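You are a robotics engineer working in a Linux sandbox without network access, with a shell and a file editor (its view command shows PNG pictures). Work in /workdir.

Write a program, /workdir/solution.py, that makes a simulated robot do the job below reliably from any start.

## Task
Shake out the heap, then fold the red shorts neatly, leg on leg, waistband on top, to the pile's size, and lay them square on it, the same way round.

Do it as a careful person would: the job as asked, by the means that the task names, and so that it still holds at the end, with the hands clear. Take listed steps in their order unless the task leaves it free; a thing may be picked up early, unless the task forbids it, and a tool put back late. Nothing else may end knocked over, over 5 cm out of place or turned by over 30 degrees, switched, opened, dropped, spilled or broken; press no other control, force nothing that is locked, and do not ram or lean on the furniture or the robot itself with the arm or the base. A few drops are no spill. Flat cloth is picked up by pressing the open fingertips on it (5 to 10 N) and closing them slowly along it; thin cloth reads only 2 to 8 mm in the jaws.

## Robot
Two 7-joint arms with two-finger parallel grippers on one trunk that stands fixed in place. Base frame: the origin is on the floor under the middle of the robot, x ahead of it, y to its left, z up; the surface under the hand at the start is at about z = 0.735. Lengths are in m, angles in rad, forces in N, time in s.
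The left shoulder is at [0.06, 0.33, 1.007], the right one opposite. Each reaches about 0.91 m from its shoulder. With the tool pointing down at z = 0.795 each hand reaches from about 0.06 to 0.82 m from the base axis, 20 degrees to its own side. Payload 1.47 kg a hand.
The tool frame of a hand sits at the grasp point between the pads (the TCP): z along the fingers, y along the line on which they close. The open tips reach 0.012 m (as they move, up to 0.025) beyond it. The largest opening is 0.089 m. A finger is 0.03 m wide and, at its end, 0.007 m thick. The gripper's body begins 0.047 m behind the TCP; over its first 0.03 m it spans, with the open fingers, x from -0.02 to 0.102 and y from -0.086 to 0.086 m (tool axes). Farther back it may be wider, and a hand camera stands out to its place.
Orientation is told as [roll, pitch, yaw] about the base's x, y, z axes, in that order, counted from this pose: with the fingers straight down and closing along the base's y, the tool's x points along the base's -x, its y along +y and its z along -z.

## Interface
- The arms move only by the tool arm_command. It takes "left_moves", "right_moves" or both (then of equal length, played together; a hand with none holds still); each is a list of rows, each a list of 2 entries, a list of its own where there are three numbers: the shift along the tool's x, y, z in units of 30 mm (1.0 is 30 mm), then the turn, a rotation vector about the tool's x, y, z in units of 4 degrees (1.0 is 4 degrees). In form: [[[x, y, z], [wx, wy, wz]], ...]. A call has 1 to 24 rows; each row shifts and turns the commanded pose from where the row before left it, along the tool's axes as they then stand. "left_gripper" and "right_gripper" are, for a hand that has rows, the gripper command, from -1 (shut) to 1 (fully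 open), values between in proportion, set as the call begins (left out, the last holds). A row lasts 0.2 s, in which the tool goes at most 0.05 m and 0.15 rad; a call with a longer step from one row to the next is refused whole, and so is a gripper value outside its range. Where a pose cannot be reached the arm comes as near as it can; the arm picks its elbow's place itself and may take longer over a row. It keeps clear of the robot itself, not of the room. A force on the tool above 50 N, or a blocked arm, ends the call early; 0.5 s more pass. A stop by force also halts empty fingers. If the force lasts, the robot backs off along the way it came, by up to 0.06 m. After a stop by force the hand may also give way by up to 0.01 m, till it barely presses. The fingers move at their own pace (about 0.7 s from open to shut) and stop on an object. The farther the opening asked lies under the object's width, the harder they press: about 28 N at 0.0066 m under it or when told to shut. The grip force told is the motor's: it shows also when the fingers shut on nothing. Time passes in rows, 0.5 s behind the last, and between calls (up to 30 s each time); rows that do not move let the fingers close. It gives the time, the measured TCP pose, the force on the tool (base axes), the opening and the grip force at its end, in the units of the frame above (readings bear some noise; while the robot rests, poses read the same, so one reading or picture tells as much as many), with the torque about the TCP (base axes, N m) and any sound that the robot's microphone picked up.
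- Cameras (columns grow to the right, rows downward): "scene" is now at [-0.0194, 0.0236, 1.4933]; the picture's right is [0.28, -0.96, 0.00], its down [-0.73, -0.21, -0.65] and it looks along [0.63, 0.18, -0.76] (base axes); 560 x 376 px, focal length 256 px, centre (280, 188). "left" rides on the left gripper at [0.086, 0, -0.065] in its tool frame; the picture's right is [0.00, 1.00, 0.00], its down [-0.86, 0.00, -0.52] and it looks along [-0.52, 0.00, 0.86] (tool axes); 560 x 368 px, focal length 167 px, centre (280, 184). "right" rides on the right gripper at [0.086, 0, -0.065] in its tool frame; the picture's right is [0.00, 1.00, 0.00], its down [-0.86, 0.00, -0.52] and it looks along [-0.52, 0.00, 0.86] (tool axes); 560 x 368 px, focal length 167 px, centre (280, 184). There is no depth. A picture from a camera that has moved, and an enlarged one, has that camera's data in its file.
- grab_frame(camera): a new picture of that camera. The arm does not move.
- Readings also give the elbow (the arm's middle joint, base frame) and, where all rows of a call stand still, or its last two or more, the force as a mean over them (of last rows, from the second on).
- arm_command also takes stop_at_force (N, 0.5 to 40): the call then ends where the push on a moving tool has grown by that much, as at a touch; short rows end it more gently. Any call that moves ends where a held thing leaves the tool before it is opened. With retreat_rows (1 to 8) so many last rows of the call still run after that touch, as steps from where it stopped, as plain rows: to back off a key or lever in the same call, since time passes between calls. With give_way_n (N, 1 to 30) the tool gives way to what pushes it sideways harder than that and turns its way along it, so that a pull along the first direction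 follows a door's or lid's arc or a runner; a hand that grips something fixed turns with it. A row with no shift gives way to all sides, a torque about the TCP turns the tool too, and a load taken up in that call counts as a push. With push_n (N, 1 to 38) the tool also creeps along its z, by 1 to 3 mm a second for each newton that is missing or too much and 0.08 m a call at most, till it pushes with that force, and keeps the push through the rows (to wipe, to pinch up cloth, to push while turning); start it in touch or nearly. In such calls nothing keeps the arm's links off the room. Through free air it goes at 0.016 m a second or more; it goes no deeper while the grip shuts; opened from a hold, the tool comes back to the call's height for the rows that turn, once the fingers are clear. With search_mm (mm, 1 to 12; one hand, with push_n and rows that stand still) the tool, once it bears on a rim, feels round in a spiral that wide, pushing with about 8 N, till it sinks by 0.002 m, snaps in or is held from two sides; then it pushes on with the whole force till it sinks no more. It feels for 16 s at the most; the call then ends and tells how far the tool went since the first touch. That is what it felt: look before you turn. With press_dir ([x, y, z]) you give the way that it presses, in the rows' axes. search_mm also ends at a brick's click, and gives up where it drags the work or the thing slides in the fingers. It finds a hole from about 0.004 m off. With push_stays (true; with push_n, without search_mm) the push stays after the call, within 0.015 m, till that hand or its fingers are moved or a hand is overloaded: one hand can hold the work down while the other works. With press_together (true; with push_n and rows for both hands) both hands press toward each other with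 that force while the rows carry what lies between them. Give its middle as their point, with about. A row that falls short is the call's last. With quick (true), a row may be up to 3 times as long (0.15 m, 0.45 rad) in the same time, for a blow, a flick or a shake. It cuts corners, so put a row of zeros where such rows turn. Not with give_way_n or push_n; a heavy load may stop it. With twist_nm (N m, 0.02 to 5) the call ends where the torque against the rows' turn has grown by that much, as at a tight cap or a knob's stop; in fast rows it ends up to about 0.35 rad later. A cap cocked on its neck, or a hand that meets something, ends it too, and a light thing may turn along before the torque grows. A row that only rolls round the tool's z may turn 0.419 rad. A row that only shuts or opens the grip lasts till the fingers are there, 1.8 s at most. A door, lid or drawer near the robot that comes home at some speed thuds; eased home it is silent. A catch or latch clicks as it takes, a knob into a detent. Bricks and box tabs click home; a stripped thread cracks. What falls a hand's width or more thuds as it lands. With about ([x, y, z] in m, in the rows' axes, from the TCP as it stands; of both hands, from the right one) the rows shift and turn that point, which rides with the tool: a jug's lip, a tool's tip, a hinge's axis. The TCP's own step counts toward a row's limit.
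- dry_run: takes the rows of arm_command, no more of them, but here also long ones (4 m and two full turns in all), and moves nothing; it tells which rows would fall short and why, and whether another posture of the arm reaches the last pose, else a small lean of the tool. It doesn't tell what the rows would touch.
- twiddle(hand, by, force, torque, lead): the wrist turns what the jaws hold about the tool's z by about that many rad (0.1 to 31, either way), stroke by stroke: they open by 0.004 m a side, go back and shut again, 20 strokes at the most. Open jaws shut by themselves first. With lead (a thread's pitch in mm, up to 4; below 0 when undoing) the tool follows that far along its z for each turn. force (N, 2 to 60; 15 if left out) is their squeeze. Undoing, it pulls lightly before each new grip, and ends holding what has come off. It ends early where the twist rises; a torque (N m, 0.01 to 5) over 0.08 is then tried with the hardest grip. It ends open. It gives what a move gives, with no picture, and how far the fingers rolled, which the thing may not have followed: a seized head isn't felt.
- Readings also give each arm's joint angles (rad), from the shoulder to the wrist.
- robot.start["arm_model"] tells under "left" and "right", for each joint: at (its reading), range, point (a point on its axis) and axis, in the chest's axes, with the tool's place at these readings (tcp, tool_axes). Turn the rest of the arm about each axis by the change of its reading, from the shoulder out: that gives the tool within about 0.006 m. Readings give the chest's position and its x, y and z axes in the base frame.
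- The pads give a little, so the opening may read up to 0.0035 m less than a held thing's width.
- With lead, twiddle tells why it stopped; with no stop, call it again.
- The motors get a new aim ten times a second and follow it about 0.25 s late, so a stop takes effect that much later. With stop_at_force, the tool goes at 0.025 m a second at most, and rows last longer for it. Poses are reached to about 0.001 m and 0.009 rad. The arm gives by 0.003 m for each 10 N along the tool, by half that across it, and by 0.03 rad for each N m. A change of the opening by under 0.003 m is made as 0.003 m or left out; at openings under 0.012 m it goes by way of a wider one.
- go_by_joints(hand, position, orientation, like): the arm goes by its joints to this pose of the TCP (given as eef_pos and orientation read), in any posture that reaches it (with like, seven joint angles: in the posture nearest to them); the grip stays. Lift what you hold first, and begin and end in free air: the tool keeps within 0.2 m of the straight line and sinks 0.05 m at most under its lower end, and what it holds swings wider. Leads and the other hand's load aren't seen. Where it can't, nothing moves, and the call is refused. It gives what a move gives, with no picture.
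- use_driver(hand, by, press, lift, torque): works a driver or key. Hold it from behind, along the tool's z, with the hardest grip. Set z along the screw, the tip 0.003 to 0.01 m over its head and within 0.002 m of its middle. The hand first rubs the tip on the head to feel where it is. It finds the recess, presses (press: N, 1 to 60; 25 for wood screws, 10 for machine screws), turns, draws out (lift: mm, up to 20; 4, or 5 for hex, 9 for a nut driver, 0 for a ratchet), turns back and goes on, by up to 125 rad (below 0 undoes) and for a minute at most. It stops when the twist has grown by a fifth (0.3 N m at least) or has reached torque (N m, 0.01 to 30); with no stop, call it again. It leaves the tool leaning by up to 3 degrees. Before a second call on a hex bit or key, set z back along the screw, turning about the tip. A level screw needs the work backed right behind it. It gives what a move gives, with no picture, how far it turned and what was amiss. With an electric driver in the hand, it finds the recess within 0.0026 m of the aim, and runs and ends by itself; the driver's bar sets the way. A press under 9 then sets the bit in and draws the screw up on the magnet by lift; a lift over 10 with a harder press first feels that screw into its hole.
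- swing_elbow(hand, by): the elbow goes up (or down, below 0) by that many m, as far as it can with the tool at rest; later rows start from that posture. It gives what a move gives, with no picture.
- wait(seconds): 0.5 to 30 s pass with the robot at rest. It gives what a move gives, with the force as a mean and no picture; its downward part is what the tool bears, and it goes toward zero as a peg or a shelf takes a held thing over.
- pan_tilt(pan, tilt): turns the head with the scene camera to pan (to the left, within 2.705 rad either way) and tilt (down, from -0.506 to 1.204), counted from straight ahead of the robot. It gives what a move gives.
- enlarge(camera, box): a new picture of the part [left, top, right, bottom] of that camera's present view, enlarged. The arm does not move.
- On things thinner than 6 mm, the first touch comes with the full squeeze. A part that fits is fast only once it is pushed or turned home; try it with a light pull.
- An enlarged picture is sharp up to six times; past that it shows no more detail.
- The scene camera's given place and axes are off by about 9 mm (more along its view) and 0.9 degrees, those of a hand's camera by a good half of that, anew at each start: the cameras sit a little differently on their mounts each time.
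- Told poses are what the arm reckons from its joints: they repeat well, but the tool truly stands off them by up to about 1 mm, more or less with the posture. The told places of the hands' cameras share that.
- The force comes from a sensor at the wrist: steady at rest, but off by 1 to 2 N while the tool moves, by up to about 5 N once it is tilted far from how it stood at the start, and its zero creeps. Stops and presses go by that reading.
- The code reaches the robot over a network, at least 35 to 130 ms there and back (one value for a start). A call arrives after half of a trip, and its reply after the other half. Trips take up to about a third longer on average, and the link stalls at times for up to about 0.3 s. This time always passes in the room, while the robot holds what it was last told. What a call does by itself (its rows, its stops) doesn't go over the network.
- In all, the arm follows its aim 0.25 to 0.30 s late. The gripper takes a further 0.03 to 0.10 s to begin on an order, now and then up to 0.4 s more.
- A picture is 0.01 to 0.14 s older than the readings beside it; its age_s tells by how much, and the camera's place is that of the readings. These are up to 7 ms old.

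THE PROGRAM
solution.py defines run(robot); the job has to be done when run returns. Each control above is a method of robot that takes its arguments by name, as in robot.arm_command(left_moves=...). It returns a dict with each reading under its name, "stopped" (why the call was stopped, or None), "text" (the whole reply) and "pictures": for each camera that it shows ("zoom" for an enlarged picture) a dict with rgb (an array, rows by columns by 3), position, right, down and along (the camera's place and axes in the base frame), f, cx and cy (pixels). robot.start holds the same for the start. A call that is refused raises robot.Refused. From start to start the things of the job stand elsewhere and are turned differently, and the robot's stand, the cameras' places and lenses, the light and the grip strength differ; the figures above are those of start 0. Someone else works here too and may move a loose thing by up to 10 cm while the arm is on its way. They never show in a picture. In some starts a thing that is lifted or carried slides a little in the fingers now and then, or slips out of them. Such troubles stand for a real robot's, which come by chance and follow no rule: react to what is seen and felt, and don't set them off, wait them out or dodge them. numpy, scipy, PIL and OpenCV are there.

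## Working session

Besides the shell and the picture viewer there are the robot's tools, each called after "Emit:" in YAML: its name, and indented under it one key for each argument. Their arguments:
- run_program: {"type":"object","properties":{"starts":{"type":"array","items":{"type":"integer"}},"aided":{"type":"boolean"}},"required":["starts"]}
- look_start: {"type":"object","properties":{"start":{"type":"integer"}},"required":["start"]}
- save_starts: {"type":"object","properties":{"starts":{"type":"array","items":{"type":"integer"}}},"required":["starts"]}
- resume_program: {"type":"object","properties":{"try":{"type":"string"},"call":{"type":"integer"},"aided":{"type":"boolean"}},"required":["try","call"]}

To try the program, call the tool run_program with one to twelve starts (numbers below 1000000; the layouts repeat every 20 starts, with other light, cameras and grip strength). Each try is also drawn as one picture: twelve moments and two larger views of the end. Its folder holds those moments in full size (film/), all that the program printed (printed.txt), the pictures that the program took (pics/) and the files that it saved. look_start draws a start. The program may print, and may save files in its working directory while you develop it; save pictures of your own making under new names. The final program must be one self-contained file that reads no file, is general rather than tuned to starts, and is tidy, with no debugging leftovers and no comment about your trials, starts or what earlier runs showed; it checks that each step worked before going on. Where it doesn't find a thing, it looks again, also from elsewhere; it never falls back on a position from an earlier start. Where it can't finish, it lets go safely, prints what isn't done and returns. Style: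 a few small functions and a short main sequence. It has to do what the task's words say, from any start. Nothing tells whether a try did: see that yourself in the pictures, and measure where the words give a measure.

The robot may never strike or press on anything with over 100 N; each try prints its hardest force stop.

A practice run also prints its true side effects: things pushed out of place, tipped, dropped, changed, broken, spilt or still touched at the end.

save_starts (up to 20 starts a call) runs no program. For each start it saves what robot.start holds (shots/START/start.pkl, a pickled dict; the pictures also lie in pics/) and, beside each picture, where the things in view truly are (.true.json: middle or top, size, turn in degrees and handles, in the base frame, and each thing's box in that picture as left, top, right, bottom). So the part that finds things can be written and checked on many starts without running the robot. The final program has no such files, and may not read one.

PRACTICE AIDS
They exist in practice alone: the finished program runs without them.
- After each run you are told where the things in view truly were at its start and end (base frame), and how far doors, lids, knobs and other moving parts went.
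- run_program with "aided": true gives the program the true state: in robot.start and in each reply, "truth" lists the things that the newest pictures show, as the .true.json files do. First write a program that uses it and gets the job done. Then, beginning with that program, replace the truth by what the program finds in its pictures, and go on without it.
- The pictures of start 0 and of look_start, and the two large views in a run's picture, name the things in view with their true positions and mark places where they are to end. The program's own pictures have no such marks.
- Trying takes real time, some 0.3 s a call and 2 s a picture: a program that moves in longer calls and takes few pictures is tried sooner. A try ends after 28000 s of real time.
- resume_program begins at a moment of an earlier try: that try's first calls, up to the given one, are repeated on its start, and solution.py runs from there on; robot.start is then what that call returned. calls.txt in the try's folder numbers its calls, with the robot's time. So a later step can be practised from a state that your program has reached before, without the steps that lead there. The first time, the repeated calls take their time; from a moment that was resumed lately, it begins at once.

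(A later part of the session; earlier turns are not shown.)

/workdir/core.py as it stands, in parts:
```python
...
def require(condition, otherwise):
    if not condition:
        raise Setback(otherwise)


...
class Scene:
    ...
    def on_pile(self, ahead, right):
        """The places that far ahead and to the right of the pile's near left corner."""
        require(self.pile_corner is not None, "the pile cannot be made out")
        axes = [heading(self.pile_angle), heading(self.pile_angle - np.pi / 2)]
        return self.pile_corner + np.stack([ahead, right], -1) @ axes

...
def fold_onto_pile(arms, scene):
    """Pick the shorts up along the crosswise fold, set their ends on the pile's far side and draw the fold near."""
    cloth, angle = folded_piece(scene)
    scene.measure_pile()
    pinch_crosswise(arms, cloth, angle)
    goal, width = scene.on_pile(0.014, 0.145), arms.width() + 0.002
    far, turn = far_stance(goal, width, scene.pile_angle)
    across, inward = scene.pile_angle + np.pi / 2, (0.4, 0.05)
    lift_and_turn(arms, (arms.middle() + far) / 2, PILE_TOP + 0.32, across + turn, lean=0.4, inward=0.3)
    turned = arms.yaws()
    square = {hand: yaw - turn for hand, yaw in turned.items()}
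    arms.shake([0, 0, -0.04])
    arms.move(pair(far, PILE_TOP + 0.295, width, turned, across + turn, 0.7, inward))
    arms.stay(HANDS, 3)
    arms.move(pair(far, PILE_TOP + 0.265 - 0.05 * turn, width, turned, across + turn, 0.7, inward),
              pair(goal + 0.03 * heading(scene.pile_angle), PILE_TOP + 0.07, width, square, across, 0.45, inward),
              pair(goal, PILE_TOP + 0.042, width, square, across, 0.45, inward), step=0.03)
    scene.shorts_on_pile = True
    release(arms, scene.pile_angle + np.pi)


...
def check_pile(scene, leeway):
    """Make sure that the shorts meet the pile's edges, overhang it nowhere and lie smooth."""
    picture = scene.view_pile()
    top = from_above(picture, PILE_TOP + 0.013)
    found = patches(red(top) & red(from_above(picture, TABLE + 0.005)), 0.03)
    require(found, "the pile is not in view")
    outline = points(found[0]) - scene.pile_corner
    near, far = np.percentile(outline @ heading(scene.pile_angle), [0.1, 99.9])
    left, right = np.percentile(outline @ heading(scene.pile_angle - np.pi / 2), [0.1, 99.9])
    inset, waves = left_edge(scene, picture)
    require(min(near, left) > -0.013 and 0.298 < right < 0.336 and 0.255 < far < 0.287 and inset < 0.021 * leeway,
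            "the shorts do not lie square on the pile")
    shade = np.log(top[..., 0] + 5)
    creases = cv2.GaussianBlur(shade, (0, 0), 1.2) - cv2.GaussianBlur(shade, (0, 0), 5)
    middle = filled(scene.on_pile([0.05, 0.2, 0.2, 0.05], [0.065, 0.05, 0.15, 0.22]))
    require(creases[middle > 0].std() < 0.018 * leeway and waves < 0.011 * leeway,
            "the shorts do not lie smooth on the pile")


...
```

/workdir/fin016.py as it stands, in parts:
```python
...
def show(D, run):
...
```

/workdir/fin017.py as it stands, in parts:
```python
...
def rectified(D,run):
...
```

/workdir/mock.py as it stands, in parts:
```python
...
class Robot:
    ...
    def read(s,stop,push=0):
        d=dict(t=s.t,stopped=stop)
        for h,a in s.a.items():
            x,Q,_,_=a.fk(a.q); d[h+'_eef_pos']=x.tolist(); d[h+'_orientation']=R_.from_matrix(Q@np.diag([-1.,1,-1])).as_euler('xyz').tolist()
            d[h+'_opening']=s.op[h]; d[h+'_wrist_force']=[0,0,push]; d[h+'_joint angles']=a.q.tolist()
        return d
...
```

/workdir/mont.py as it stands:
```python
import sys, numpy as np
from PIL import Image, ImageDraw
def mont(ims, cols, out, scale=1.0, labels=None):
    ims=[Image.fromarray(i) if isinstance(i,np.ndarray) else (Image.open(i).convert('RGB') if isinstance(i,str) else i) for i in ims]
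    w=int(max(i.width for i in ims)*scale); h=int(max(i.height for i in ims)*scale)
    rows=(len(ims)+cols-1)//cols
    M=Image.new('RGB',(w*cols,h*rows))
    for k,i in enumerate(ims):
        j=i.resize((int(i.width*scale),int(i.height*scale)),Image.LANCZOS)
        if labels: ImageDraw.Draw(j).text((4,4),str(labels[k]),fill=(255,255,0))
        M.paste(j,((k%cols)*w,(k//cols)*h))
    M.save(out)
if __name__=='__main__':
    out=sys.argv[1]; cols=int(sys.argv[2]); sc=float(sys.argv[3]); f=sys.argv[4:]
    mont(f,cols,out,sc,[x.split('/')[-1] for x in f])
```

```bash
cd /workdir && python3 - <<'E'
s=open('core.py').read()
old='''    require(min(near, left) > -0.013 and 0.298 < right < 0.336 and 0.255 < far < 0.287 and inset < 0.021 * leeway,
            "the shorts do not lie square on the pile")'''
new='''    require(near > -0.002 and 0.255 < far < 0.288 and left > -0.013 and inset < 0.021 * leeway and 0.298 < right < 0.33,
            "the shorts do not lie square on the pile")'''
assert old in s; s=s.replace(old,new)
assert 'waves < 0.011 * leeway' in s; s=s.replace('waves < 0.011 * leeway','waves < 0.0085 * leeway')
assert 'on_pile(0.014, 0.145)' in s; s=s.replace('on_pile(0.014, 0.145)','on_pile(0.017, 0.145)')
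open('core.py','w').write(s)
E
awk 'length>120{print FILENAME": "FNR}' core.py; python3 t_dist.py | cut -c1-7 | tr '\n' ' '; echo; python3 t_dist.py | wc -l; python3 mock.py 0 4 10 2>&1 | tail; diff core.py core_018.py
```

```text
44:179  50:234  51:147  42:265  47:316  52:153  53:348  46:287  55:137  43:148  41:180  48:206  65:177  69:177  74:187  77:189  79:176  62:263  70:165  4/1     4/12    4/18    4/5     4/8     5/22    5/23    5/27    5/29    5/30    5/31    5/34    5/35    5/36    5/37    80:162  83:277  85:565  86:225  87:132  88:371  89:151  90:151  91:153  
43
0 done 237
4 done 243
10 done 241
683c683
<     goal, width = scene.on_pile(0.017, 0.145), arms.width() + 0.002
---
>     goal, width = scene.on_pile(0.014, 0.145), arms.width() + 0.002
719c719
<     require(near > -0.002 and 0.255 < far < 0.288 and left > -0.013 and inset < 0.021 * leeway and 0.298 < right < 0.33,
---
>     require(min(near, left) > -0.013 and 0.298 < right < 0.336 and 0.255 < far < 0.287 and inset < 0.021 * leeway,
724c724
<     require(creases[middle > 0].std() < 0.018 * leeway and waves < 0.0085 * leeway,
---
>     require(creases[middle > 0].std() < 0.018 * leeway and waves < 0.011 * leeway,
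```

```bash
cd /workdir && cp core.py core_019.py && cp core.py solution.py && python3 -m py_compile solution.py && echo ok
```

```text
ok
```

Emit:
run_program:
  starts: [104,106,92,93,94,95,96,97,98,99]
  aided: false

```text
start 104: the program ran to its end; ended at 429 s after 185 calls; force stops 0; side effects: none; picture: runs/019_start104/film.png
truly, at the start (base frame, m): red football shorts middle [0.531, 0.019, 0.768], its own corners (two of the hem, then the upper outer ends) [[0.48, 0.029, 0.736], [0.485, -0.089, 0.736], [0.594, -0.103, 0.739], [0.621, 0.046, 0.738]], the middle of its top edge [0.55, -0.058, 0.736], 18% lying open; folded red shorts middle [0.609, -0.428, 0.759], turned -99.0 degrees; folded red shorts middle [0.605, -0.419, 0.743], turned -102.0 degrees
truly, at the end (base frame, m): red football shorts middle [0.601, -0.406, 0.779], its own corners (two of the hem, then the upper outer ends) [[0.592, -0.56, 0.792], [0.648, -0.568, 0.778], [0.729, -0.461, 0.768], [0.733, -0.43, 0.795]], the middle of its top edge [0.757, -0.278, 0.774], 31% lying open; folded red shorts middle [0.609, -0.428, 0.759], turned -99.0 degrees; folded red shorts middle [0.605, -0.419, 0.743], turned -102.0 degrees
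truly, parts that move: light switch rocker turns from -7 (shut) to 7 (open) degrees: 7 at the start, 7 to 7 on the way, 7 at the end

start 106: the program ran to its end; ended at 331 s after 142 calls; force stops 0; side effects: none; picture: runs/019_start106/film.png
truly, at the start (base frame, m): red football shorts middle [0.581, 0.219, 0.768], its own corners (two of the hem, then the upper outer ends) [[0.53, 0.229, 0.736], [0.535, 0.111, 0.736], [0.644, 0.097, 0.739], [0.671, 0.247, 0.738]], the middle of its top edge [0.6, 0.142, 0.736], 18% lying open; folded red shorts middle [0.581, -0.174, 0.759], turned -74.0 degrees; folded red shorts middle [0.572, -0.167, 0.743], turned -76.0 degrees
truly, at the end (base frame, m): red football shorts middle [0.566, -0.167, 0.778], its own corners (two of the hem, then the upper outer ends) [[0.688, -0.296, 0.782], [0.661, -0.309, 0.769], [0.684, -0.157, 0.798], [0.717, -0.148, 0.77]], the middle of its top edge [0.649, -0.001, 0.781], 30% lying open
truly, parts that move: light switch rocker turns from -7 (shut) to 7 (open) degrees: 7 at the start, 7 to 7 on the way, 7 at the end

start 92: the program ran to its end; ended at 445 s after 195 calls; force stops 0; side effects: none; picture: runs/019_start92/film.png
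truly, at the start (base frame, m): red football shorts middle [0.529, 0.051, 0.768], its own corners (two of the hem, then the upper outer ends) [[0.58, 0.042, 0.736], [0.575, 0.159, 0.736], [0.466, 0.173, 0.739], [0.439, 0.024, 0.738]], the middle of its top edge [0.51, 0.128, 0.736], 18% lying open; folded red shorts middle [0.592, -0.368, 0.759], turned -70.0 degrees; folded red shorts middle [0.58, -0.358, 0.743], turned -73.0 degrees
truly, at the end (base frame, m): red football shorts middle [0.58, -0.355, 0.778], its own corners (two of the hem, then the upper outer ends) [[0.713, -0.488, 0.769], [0.694, -0.458, 0.769], [0.692, -0.354, 0.804], [0.735, -0.331, 0.776]], the middle of its top edge [0.661, -0.189, 0.793], 30% lying open; folded red shorts middle [0.592, -0.368, 0.759], turned -70.0 degrees; folded red shorts middle [0.58, -0.358, 0.743], turned -73.0 degrees
truly, parts that move: light switch rocker turns from -7 (shut) to 7 (open) degrees: 7 at the start, 7 to 7 on the way, 7 at the end
Setback: the halves do not lie evenly at full length

start 93: the program ran to its end; ended at 264 s after 120 calls; force stops 0; side effects: none; picture: runs/019_start93/film.png
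truly, at the start (base frame, m): red football shorts middle [0.529, 0.051, 0.768], its own corners (two of the hem, then the upper outer ends) [[0.58, 0.042, 0.736], [0.575, 0.159, 0.736], [0.466, 0.173, 0.739], [0.439, 0.024, 0.738]], the middle of its top edge [0.51, 0.128, 0.736], 18% lying open; folded red shorts middle [0.552, -0.335, 0.759], turned -69.0 degrees; folded red shorts middle [0.539, -0.325, 0.743], turned -72.0 degrees
truly, at the end (base frame, m): red football shorts middle [0.55, -0.33, 0.779], its own corners (two of the hem, then the upper outer ends) [[0.625, -0.458, 0.768], [0.672, -0.454, 0.753], [0.702, -0.315, 0.774], [0.661, -0.304, 0.807]], the middle of its top edge [0.62, -0.151, 0.771], 31% lying open; folded red shorts middle [0.552, -0.335, 0.759], turned -69.0 degrees; folded red shorts middle [0.539, -0.325, 0.743], turned -72.0 degrees

start 94: the program ran to its end; ended at 532 s after 237 calls; force stops 0; side effects: none; picture: runs/019_start94/film.png
truly, at the start (base frame, m): red football shorts middle [0.529, 0.051, 0.768], its own corners (two of the hem, then the upper outer ends) [[0.58, 0.042, 0.736], [0.575, 0.159, 0.736], [0.466, 0.173, 0.739], [0.439, 0.024, 0.738]], the middle of its top edge [0.51, 0.128, 0.736], 18% lying open; folded red shorts middle [0.626, -0.384, 0.759], turned -88.0 degrees; folded red shorts middle [0.619, -0.385, 0.743], turned -90.0 degrees
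truly, at the end (base frame, m): red football shorts middle [0.616, -0.378, 0.78], its own corners (two of the hem, then the upper outer ends) [[0.682, -0.534, 0.773], [0.684, -0.53, 0.793], [0.767, -0.393, 0.761], [0.742, -0.411, 0.799]], the middle of its top edge [0.734, -0.235, 0.788], 30% lying open; folded red shorts middle [0.626, -0.384, 0.759], turned -88.0 degrees; folded red shorts middle [0.619, -0.385, 0.743], turned -90.0 degrees
truly, parts that move: light switch rocker turns from -7 (shut) to 7 (open) degrees: 7 at the start, 7 to 7 on the way, 7 at the end
Setback: the shorts do not lie square on the pile

start 95: the program ran to its end; ended at 1313 s after 565 calls; force stops 2, the hardest at 50 N; side effects: shorts pile was pushed out of place; picture: runs/019_start95/film.png
truly, at the start (base frame, m): red football shorts middle [0.529, 0.051, 0.768], its own corners (two of the hem, then the upper outer ends) [[0.58, 0.042, 0.736], [0.575, 0.159, 0.736], [0.466, 0.173, 0.739], [0.439, 0.024, 0.738]], the middle of its top edge [0.51, 0.128, 0.736], 18% lying open; folded red shorts middle [0.621, -0.307, 0.759], turned -99.0 degrees; folded red shorts middle [0.617, -0.299, 0.743], turned -102.0 degrees
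truly, at the end (base frame, m): red football shorts middle [0.554, 0.082, 0.764], its own corners (two of the hem, then the upper outer ends) [[0.574, -0.023, 0.743], [0.479, 0.014, 0.742], [0.507, 0.086, 0.822], [0.499, 0.187, 0.753]], the middle of its top edge [0.634, 0.176, 0.773], 20% lying open
Setback: the fingers missed the cloth
Setback: the halves do not lie evenly at full length
Setback: the fingers missed the cloth
Setback: the fingers missed the cloth
Setback: the fingers missed the cloth
Setback: the fingers missed the cloth
Setback: the fingers missed the cloth
Setback: the fingers missed the cloth
Setback: the fingers missed the cloth
Setback: the fingers missed the cloth
Setback: the fingers missed the cloth
Setback: the fingers missed the cloth
Not done: the shorts do not lie neatly folded on their pile.

start 96: the program ran to its end; ended at 288 s after 122 calls; force stops 0; side effects: none; picture: runs/019_start96/film.png
truly, at the start (base frame, m): red football shorts middle [0.529, 0.151, 0.768], its own corners (two of the hem, then the upper outer ends) [[0.58, 0.142, 0.736], [0.575, 0.259, 0.736], [0.466, 0.273, 0.739], [0.439, 0.124, 0.738]], the middle of its top edge [0.51, 0.228, 0.736], 18% lying open; folded red shorts middle [0.552, -0.176, 0.759], turned -92.0 degrees; folded red shorts middle [0.544, -0.174, 0.743], turned -95.0 degrees
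truly, at the end (base frame, m): red football shorts middle [0.539, -0.166, 0.779], its own corners (two of the hem, then the upper outer ends) [[0.578, -0.329, 0.77], [0.615, -0.329, 0.764], [0.678, -0.217, 0.772], [0.675, -0.182, 0.795]], the middle of its top edge [0.667, -0.029, 0.77], 31% lying open
truly, parts that move: light switch rocker turns from -7 (shut) to 7 (open) degrees: 7 at the start, 7 to 7 on the way, 7 at the end

start 97: the program ran to its end; ended at 345 s after 143 calls; force stops 0; side effects: none; picture: runs/019_start97/film.png
truly, at the start (base frame, m): red football shorts middle [0.581, 0.169, 0.768], its own corners (two of the hem, then the upper outer ends) [[0.53, 0.179, 0.736], [0.535, 0.061, 0.736], [0.644, 0.047, 0.739], [0.671, 0.197, 0.738]], the middle of its top edge [0.6, 0.092, 0.736], 18% lying open; folded red shorts middle [0.63, -0.277, 0.759], turned -74.0 degrees; folded red shorts middle [0.622, -0.269, 0.743], turned -77.0 degrees
truly, at the end (base frame, m): red football shorts middle [0.617, -0.269, 0.778], its own corners (two of the hem, then the upper outer ends) [[0.734, -0.397, 0.76], [0.682, -0.398, 0.769], [0.736, -0.253, 0.807], [0.769, -0.27, 0.774]], the middle of its top edge [0.711, -0.1, 0.768], 30% lying open
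truly, parts that move: light switch rocker turns from -7 (shut) to 7 (open) degrees: 7 at the start, 7 to 7 on the way, 7 at the end

start 98: the program ran to its end; ended at 578 s after 251 calls; force stops 0; side effects: none; picture: runs/019_start98/film.png
truly, at the start (base frame, m): red football shorts middle [0.531, 0.119, 0.768], its own corners (two of the hem, then the upper outer ends) [[0.48, 0.129, 0.736], [0.485, 0.011, 0.736], [0.594, -0.003, 0.739], [0.621, 0.146, 0.738]], the middle of its top edge [0.55, 0.042, 0.736], 18% lying open; folded red shorts middle [0.621, -0.339, 0.759], turned -85.0 degrees; folded red shorts middle [0.614, -0.338, 0.743], turned -88.0 degrees
truly, at the end (base frame, m): red football shorts middle [0.611, -0.332, 0.778], its own corners (two of the hem, then the upper outer ends) [[0.699, -0.473, 0.772], [0.66, -0.474, 0.782], [0.747, -0.358, 0.784], [0.741, -0.365, 0.773]], the middle of its top edge [0.743, -0.201, 0.769], 30% lying open
truly, parts that move: light switch rocker turns from -7 (shut) to 7 (open) degrees: 7 at the start, 7 to 7 on the way, 7 at the end
Setback: the halves do not lie evenly at full length

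start 99: the program ran to its end; ended at 364 s after 151 calls; force stops 0; side effects: none; picture: runs/019_start99/film.png
truly, at the start (base frame, m): red football shorts middle [0.531, 0.119, 0.768], its own corners (two of the hem, then the upper outer ends) [[0.48, 0.129, 0.736], [0.485, 0.011, 0.736], [0.594, -0.003, 0.739], [0.621, 0.146, 0.738]], the middle of its top edge [0.55, 0.042, 0.736], 18% lying open; folded red shorts middle [0.614, -0.271, 0.759], turned -88.0 degrees; folded red shorts middle [0.607, -0.272, 0.743], turned -91.0 degrees
truly, at the end (base frame, m): red football shorts middle [0.599, -0.258, 0.779], its own corners (two of the hem, then the upper outer ends) [[0.697, -0.398, 0.77], [0.65, -0.409, 0.769], [0.719, -0.28, 0.802], [0.738, -0.283, 0.769]], the middle of its top edge [0.737, -0.13, 0.768], 31% lying open
truly, parts that move: light switch rocker turns from -7 (shut) to 7 (open) degrees: 7 at the start, 7 to 7 on the way, 7 at the end
```

```bash
cd /workdir && cat > fin019.py <<'E'
from un import *
from fin016 import show
from fin017 import rectified
from mont import mont
D={
104:([0.609,-0.428],-99,[0.601,-0.406],[[0.592,-0.56,0.792],[0.648,-0.568,0.778],[0.729,-0.461,0.768],[0.733,-0.43,0.795],[0.757,-0.278,0.774]]),
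106:([0.581,-0.174],-74,[0.566,-0.167],[[0.688,-0.296,0.782],[0.661,-0.309,0.769],[0.684,-0.157,0.798],[0.717,-0.148,0.77],[0.649,-0.001,0.781]]),
92:([0.592,-0.368],-70,[0.58,-0.355],[[0.713,-0.488,0.769],[0.694,-0.458,0.769],[0.692,-0.354,0.804],[0.735,-0.331,0.776],[0.661,-0.189,0.793]]),
93:([0.552,-0.335],-69,[0.55,-0.33],[[0.625,-0.458,0.768],[0.672,-0.454,0.753],[0.702,-0.315,0.774],[0.661,-0.304,0.807],[0.62,-0.151,0.771]]),
94:([0.626,-0.384],-88,[0.616,-0.378],[[0.682,-0.534,0.773],[0.684,-0.53,0.793],[0.767,-0.393,0.761],[0.742,-0.411,0.799],[0.734,-0.235,0.788]]),
96:([0.552,-0.176],-92,[0.539,-0.166],[[0.578,-0.329,0.77],[0.615,-0.329,0.764],[0.678,-0.217,0.772],[0.675,-0.182,0.795],[0.667,-0.029,0.77]]),
97:([0.63,-0.277],-74,[0.617,-0.269],[[0.734,-0.397,0.76],[0.682,-0.398,0.769],[0.736,-0.253,0.807],[0.769,-0.27,0.774],[0.711,-0.1,0.768]]),
98:([0.621,-0.339],-85,[0.611,-0.332],[[0.699,-0.473,0.772],[0.66,-0.474,0.782],[0.747,-0.358,0.784],[0.741,-0.365,0.773],[0.743,-0.201,0.769]]),
99:([0.614,-0.271],-88,[0.599,-0.258],[[0.697,-0.398,0.77],[0.65,-0.409,0.769],[0.719,-0.28,0.802],[0.738,-0.283,0.769],[0.737,-0.13,0.768]]),
}
if __name__=='__main__':
    ims,lab=show(D,'019'); rectified(D,'019')
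E
timeout 100 python3 fin019.py; sed -n 1,200p runs/019_start95/calls.txt | awk '{printf "%s | ", $0} END{print ""}' | cut -c1-6000; ls runs/019_start95/pics | grep png | tr '\n' ' '
```

```text
104 mid du  -11 dv  -20  143  292  25 |  199  291  11 |  263  172   1 |  262  141  28 |  262  -13   7
106 mid du  -12 dv  -11  208  305  15 |  179  310   2 |  243  171  31 |  277  171   3 |  252   11  14
92 mid du   -7 dv  -16  212  313   2 |  204  278   2 |  238  180  37 |  286  173   9 |  265   14  26
93 mid du   -0 dv   -5  163  299   1 |  208  313 -14 |  286  194   7 |  252  169  40 |  268   11   4
94 mid du  -10 dv   -6  190  310   6 |  192  306  26 |  280  172  -6 |  254  190  32 |  252   13  21
96 mid du  -13 dv  -10  170  310   3 |  207  309  -3 |  266  195   5 |  262  160  28 |  249    8   3
97 mid du  -10 dv  -11  206  303  -7 |  156  289   2 |  248  165  40 |  275  190   7 |  266   11   1
98 mid du   -9 dv   -8  205  299   5 |  166  296  15 |  263  188  17 |  256  195   6 |  273   32   2
99 mid du  -15 dv  -14  218  288   3 |  170  298   2 |  244  171  35 |  263  175   2 |  267   22   1
1 1.1 s pan_tilt | 2 1.1 s grab_frame | 3 6.7 s arm_command | 4 7.5 s arm_command | 5 7.6 s enlarge | 6 7.7 s enlarge | 7 9.8 s arm_command | 8 9.8 s enlarge | 9 9.9 s enlarge | 10 12.1 s arm_command | 11 12.2 s enlarge | 12 12.3 s enlarge | 13 16.6 s arm_command | 14 18.5 s go_by_joints | 15 18.5 s grab_frame | 16 18.7 s enlarge | 17 18.9 s enlarge | 18 23.0 s arm_command | 19 25.2 s arm_command | 20 29.1 s arm_command | 21 31.4 s arm_command | 22 36.3 s arm_command | 23 36.3 s enlarge | 24 36.4 s enlarge | 25 37.6 s arm_command | 26 41.2 s arm_command | 27 42.9 s arm_command | 28 44.1 s arm_command | 29 45.9 s arm_command | 30 50.0 s arm_command | 31 52.1 s arm_command | 32 57.0 s arm_command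 | 33 57.1 s enlarge | 34 57.3 s enlarge | 35 62.4 s arm_command | 36 64.1 s arm_command | 37 65.3 s arm_command | 38 66.8 s arm_command | 39 71.2 s arm_command | 40 73.2 s arm_command | 41 75.4 s arm_command | 42 80.4 s arm_command | 43 80.4 s enlarge | 44 81.7 s arm_command | 45 86.5 s arm_command | 46 88.2 s arm_command | 47 89.4 s arm_command | 48 91.2 s arm_command | 49 92.3 s arm_command | 50 96.5 s arm_command | 51 102.0 s arm_command | 52 104.3 s arm_command | 53 109.1 s arm_command | 54 109.1 s enlarge | 55 109.3 s enlarge | 56 114.3 s arm_command | 57 116.0 s arm_command | 58 117.0 s arm_command | 59 122.6 s arm_command | 60 125.8 s arm_command | 61 128.2 s arm_command | 62 130.3 s arm_command | 63 135.1 s arm_command | 64 135.1 s enlarge | 65 136.2 s arm_command | 66 136.2 s enlarge | 67 137.5 s arm_command | 68 142.9 s arm_command | 69 144.6 s arm_command | 70 146.5 s arm_command | 71 147.6 s arm_command | 72 152.1 s arm_command | 73 154.9 s arm_command | 74 157.0 s arm_command | 75 162.8 s arm_command | 76 162.8 s enlarge | 77 163.7 s arm_command | 78 163.7 s enlarge | 79 165.9 s arm_command | 80 171.1 s arm_command | 81 172.8 s arm_command | 82 174.6 s arm_command | 83 175.8 s arm_command | 84 177.9 s arm_command | 85 179.9 s arm_command | 86 184.2 s arm_command | 87 189.8 s arm_command | 88 192.1 s arm_command | 89 197.0 s arm_command | 90 197.1 s enlarge | 91 197.2 s enlarge | 92 198.4 s arm_command | 93 200.4 s arm_command | 94 202.5 s go_by_joints | 95 206.9 s arm_command | 96 208.7 s arm_command | 97 209.9 s arm_command | 98 211.4 s arm_command | 99 215.3 s arm_command | 100 217.4 s arm_command | 101 222.3 s arm_command | 102 222.3 s enlarge | 103 222.5 s enlarge | 104 226.6 s arm_command | 105 228.3 s arm_command | 106 229.5 s arm_command | 107 231.4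 s arm_command | 108 234.7 s arm_command | 109 237.2 s arm_command | 110 239.4 s arm_command | 111 244.3 s arm_command | 112 244.3 s enlarge | 113 245.2 s arm_command | 114 245.2 s enlarge | 115 246.5 s arm_command | 116 252.6 s arm_command | 117 254.3 s arm_command | 118 255.3 s arm_command | 119 257.3 s arm_command | 120 260.6 s arm_command | 121 262.5 s arm_command | 122 264.7 s arm_command | 123 269.2 s arm_command | 124 269.3 s enlarge | 125 271.3 s arm_command | 126 276.5 s arm_command | 127 278.2 s arm_command | 128 280.0 s arm_command | 129 282.1 s arm_command | 130 283.6 s arm_command | 131 284.7 s arm_command | 132 286.4 s arm_command | 133 286.5 s enlarge | 134 288.7 s arm_command | 135 290.4 s arm_command | 136 292.2 s arm_command | 137 294.3 s arm_command | 138 295.9 s arm_command | 139 297.8 s arm_command | 140 299.9 s arm_command | 141 299.9 s enlarge | 142 302.0 s arm_command | 143 306.8 s arm_command | 144 308.6 s arm_command | 145 310.1 s arm_command | 146 311.7 s arm_command | 147 313.2 s arm_command | 148 318.9 s arm_command | 149 319.8 s arm_command | 150 321.8 s arm_command | 151 323.9 s arm_command | 152 327.8 s arm_command | 153 329.6 s arm_command | 154 331.3 s arm_command | 155 336.1 s arm_command | 156 336.2 s enlarge | 157 337.8 s arm_command | 158 338.8 s arm_command | 159 338.8 s enlarge | 160 342.5 s arm_command | 161 343.6 s arm_command | 162 345.2 s arm_command | 163 347.5 s arm_command | 164 348.9 s arm_command | 165 350.8 s arm_command | 166 355.3 s arm_command | 167 357.7 s arm_command | 168 362.6 s arm_command | 169 362.6 s enlarge | 170 362.8 s enlarge | 171 364.0 s arm_command | 172 367.3 s arm_command | 173 369.1 s arm_command | 174 370.2 s arm_command | 175 371.6 s arm_command | 176 375.8 s arm_command | 177 378.1 s arm_command |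 178 382.9 s arm_command | 179 382.9 s enlarge | 180 383.2 s enlarge | 181 388.1 s arm_command | 182 389.9 s arm_command | 183 391.0 s arm_command | 184 396.6 s arm_command | 185 400.7 s arm_command | 186 403.0 s arm_command | 187 405.1 s arm_command | 188 409.6 s arm_command | 189 409.7 s enlarge | 190 410.9 s arm_command | 191 415.9 s arm_command | 192 417.6 s arm_command | 193 418.8 s arm_command | 194 420.8 s arm_command | 195 421.9 s arm_command | 196 426.1 s arm_command | 197 431.6 s arm_command | 198 432.5 s arm_command | 199 434.8 s arm_command | 200 439.7 s arm_command | 
000_left.png 000_right.png 000_scene.png 002_scene.png 006_zoom.png 007_zoom.png 009_zoom.png 010_zoom.png 013_zoom.png 014_zoom.png 018_scene.png 019_zoom.png 020_zoom.png 028_zoom.png 029_zoom.png 042_zoom.png 043_zoom.png 055_zoom.png 070_zoom.png 071_zoom.png 083_zoom.png 085_zoom.png 098_zoom.png 101_zoom.png 116_zoom.png 117_zoom.png 130_zoom.png 131_zoom.png 141_zoom.png 143_zoom.png 155_zoom.png 165_zoom.png 174_zoom.png 191_zoom.png 194_zoom.png 205_zoom.png 206_zoom.png 216_zoom.png 217_zoom.png 227_zoom.png 241_zoom.png 242_zoom.png 251_zoom.png 254_zoom.png 265_zoom.png 267_zoom.png 279_zoom.png 280_zoom.png 290_zoom.png 291_zoom.png 300_zoom.png 302_zoom.png 315_zoom.png 316_zoom.png 328_zoom.png 329_zoom.png 339_zoom.png 341_zoom.png 356_zoom.png 357_zoom.png 367_zoom.png 368_zoom.png 377_zoom.png 379_zoom.png 391_zoom.png 392_zoom.png 402_zoom.png 403_zoom.png 412_zoom.png 414_zoom.png 426_zoom.png 427_zoom.png 436_zoom.png 437_zoom.png 447_zoom.png 449_zoom.png 461_zoom.png 463_zoom.png 477_zoom.png 478_zoom.png 488_zoom.png 489_zoom.png 498_zoom.png 500_zoom.png 512_zoom.png 513_zoom.png 522_zoom.png 523_zoom.png 532_zoom.png 534_zoom.png 548_zoom.png 549_zoom.png 560_zoom.png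 561_zoom.png 571_zoom.png 573_zoom.png 587_zoom.png 588_zoom.png 597_zoom.png 598_zoom.png 607_zoom.png 609_zoom.png 
```

View /workdir/runs/019_start95/film.png

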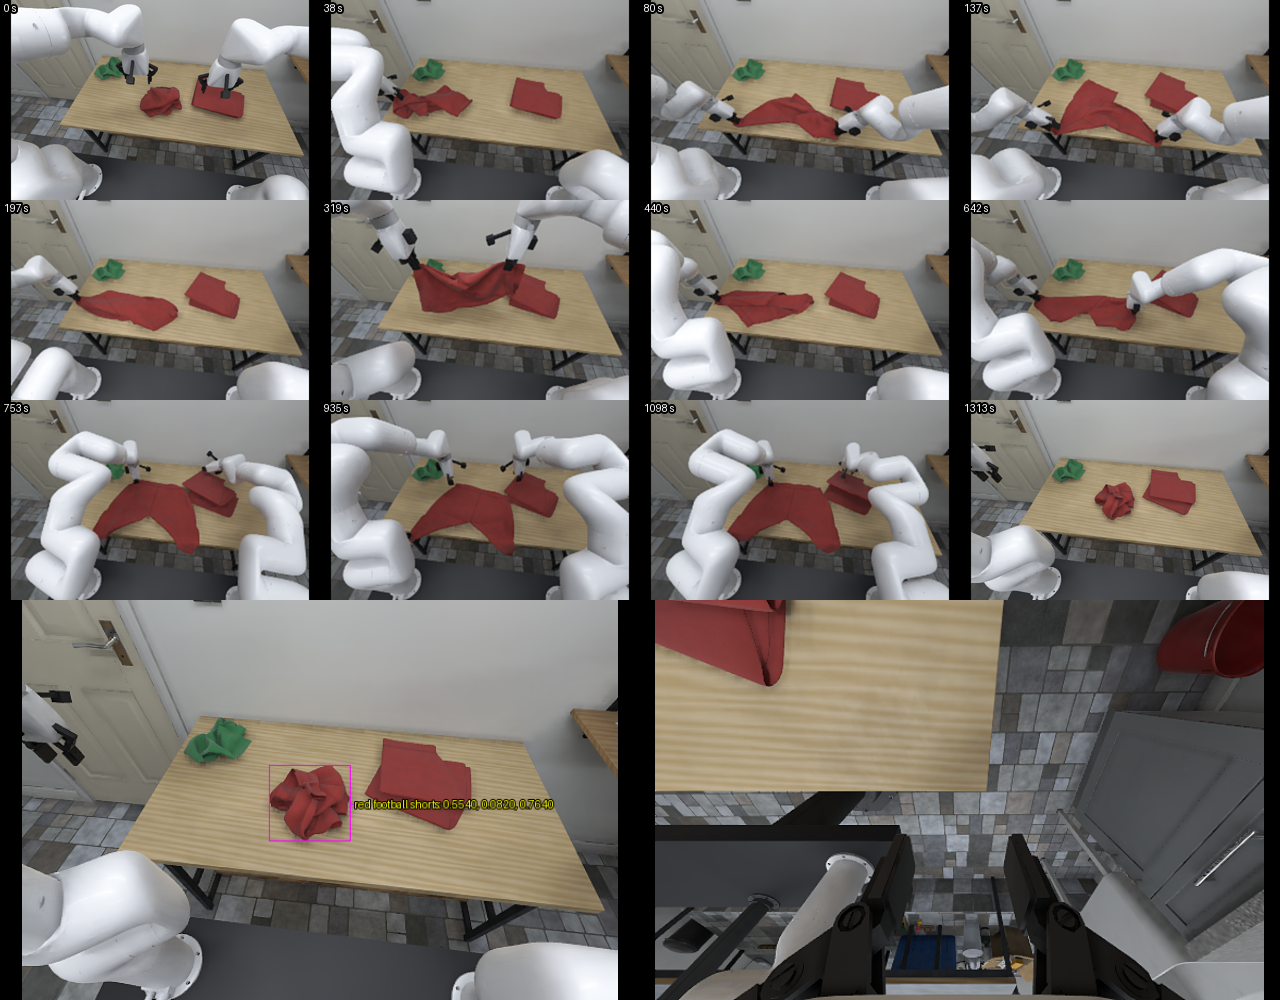

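```bash
cd /workdir && python3 - <<'E'
from PIL import Image
from mont import mont
ns=['042','055','070','071','083','085','116','194','205','251','254','302']
mont([Image.open(f'runs/019_start95/pics/{n}_zoom.png').convert('RGB').resize((560,376)) for n in ns],4,'view/b.png',0.85,ns)
E
```

```text
(no output)
```

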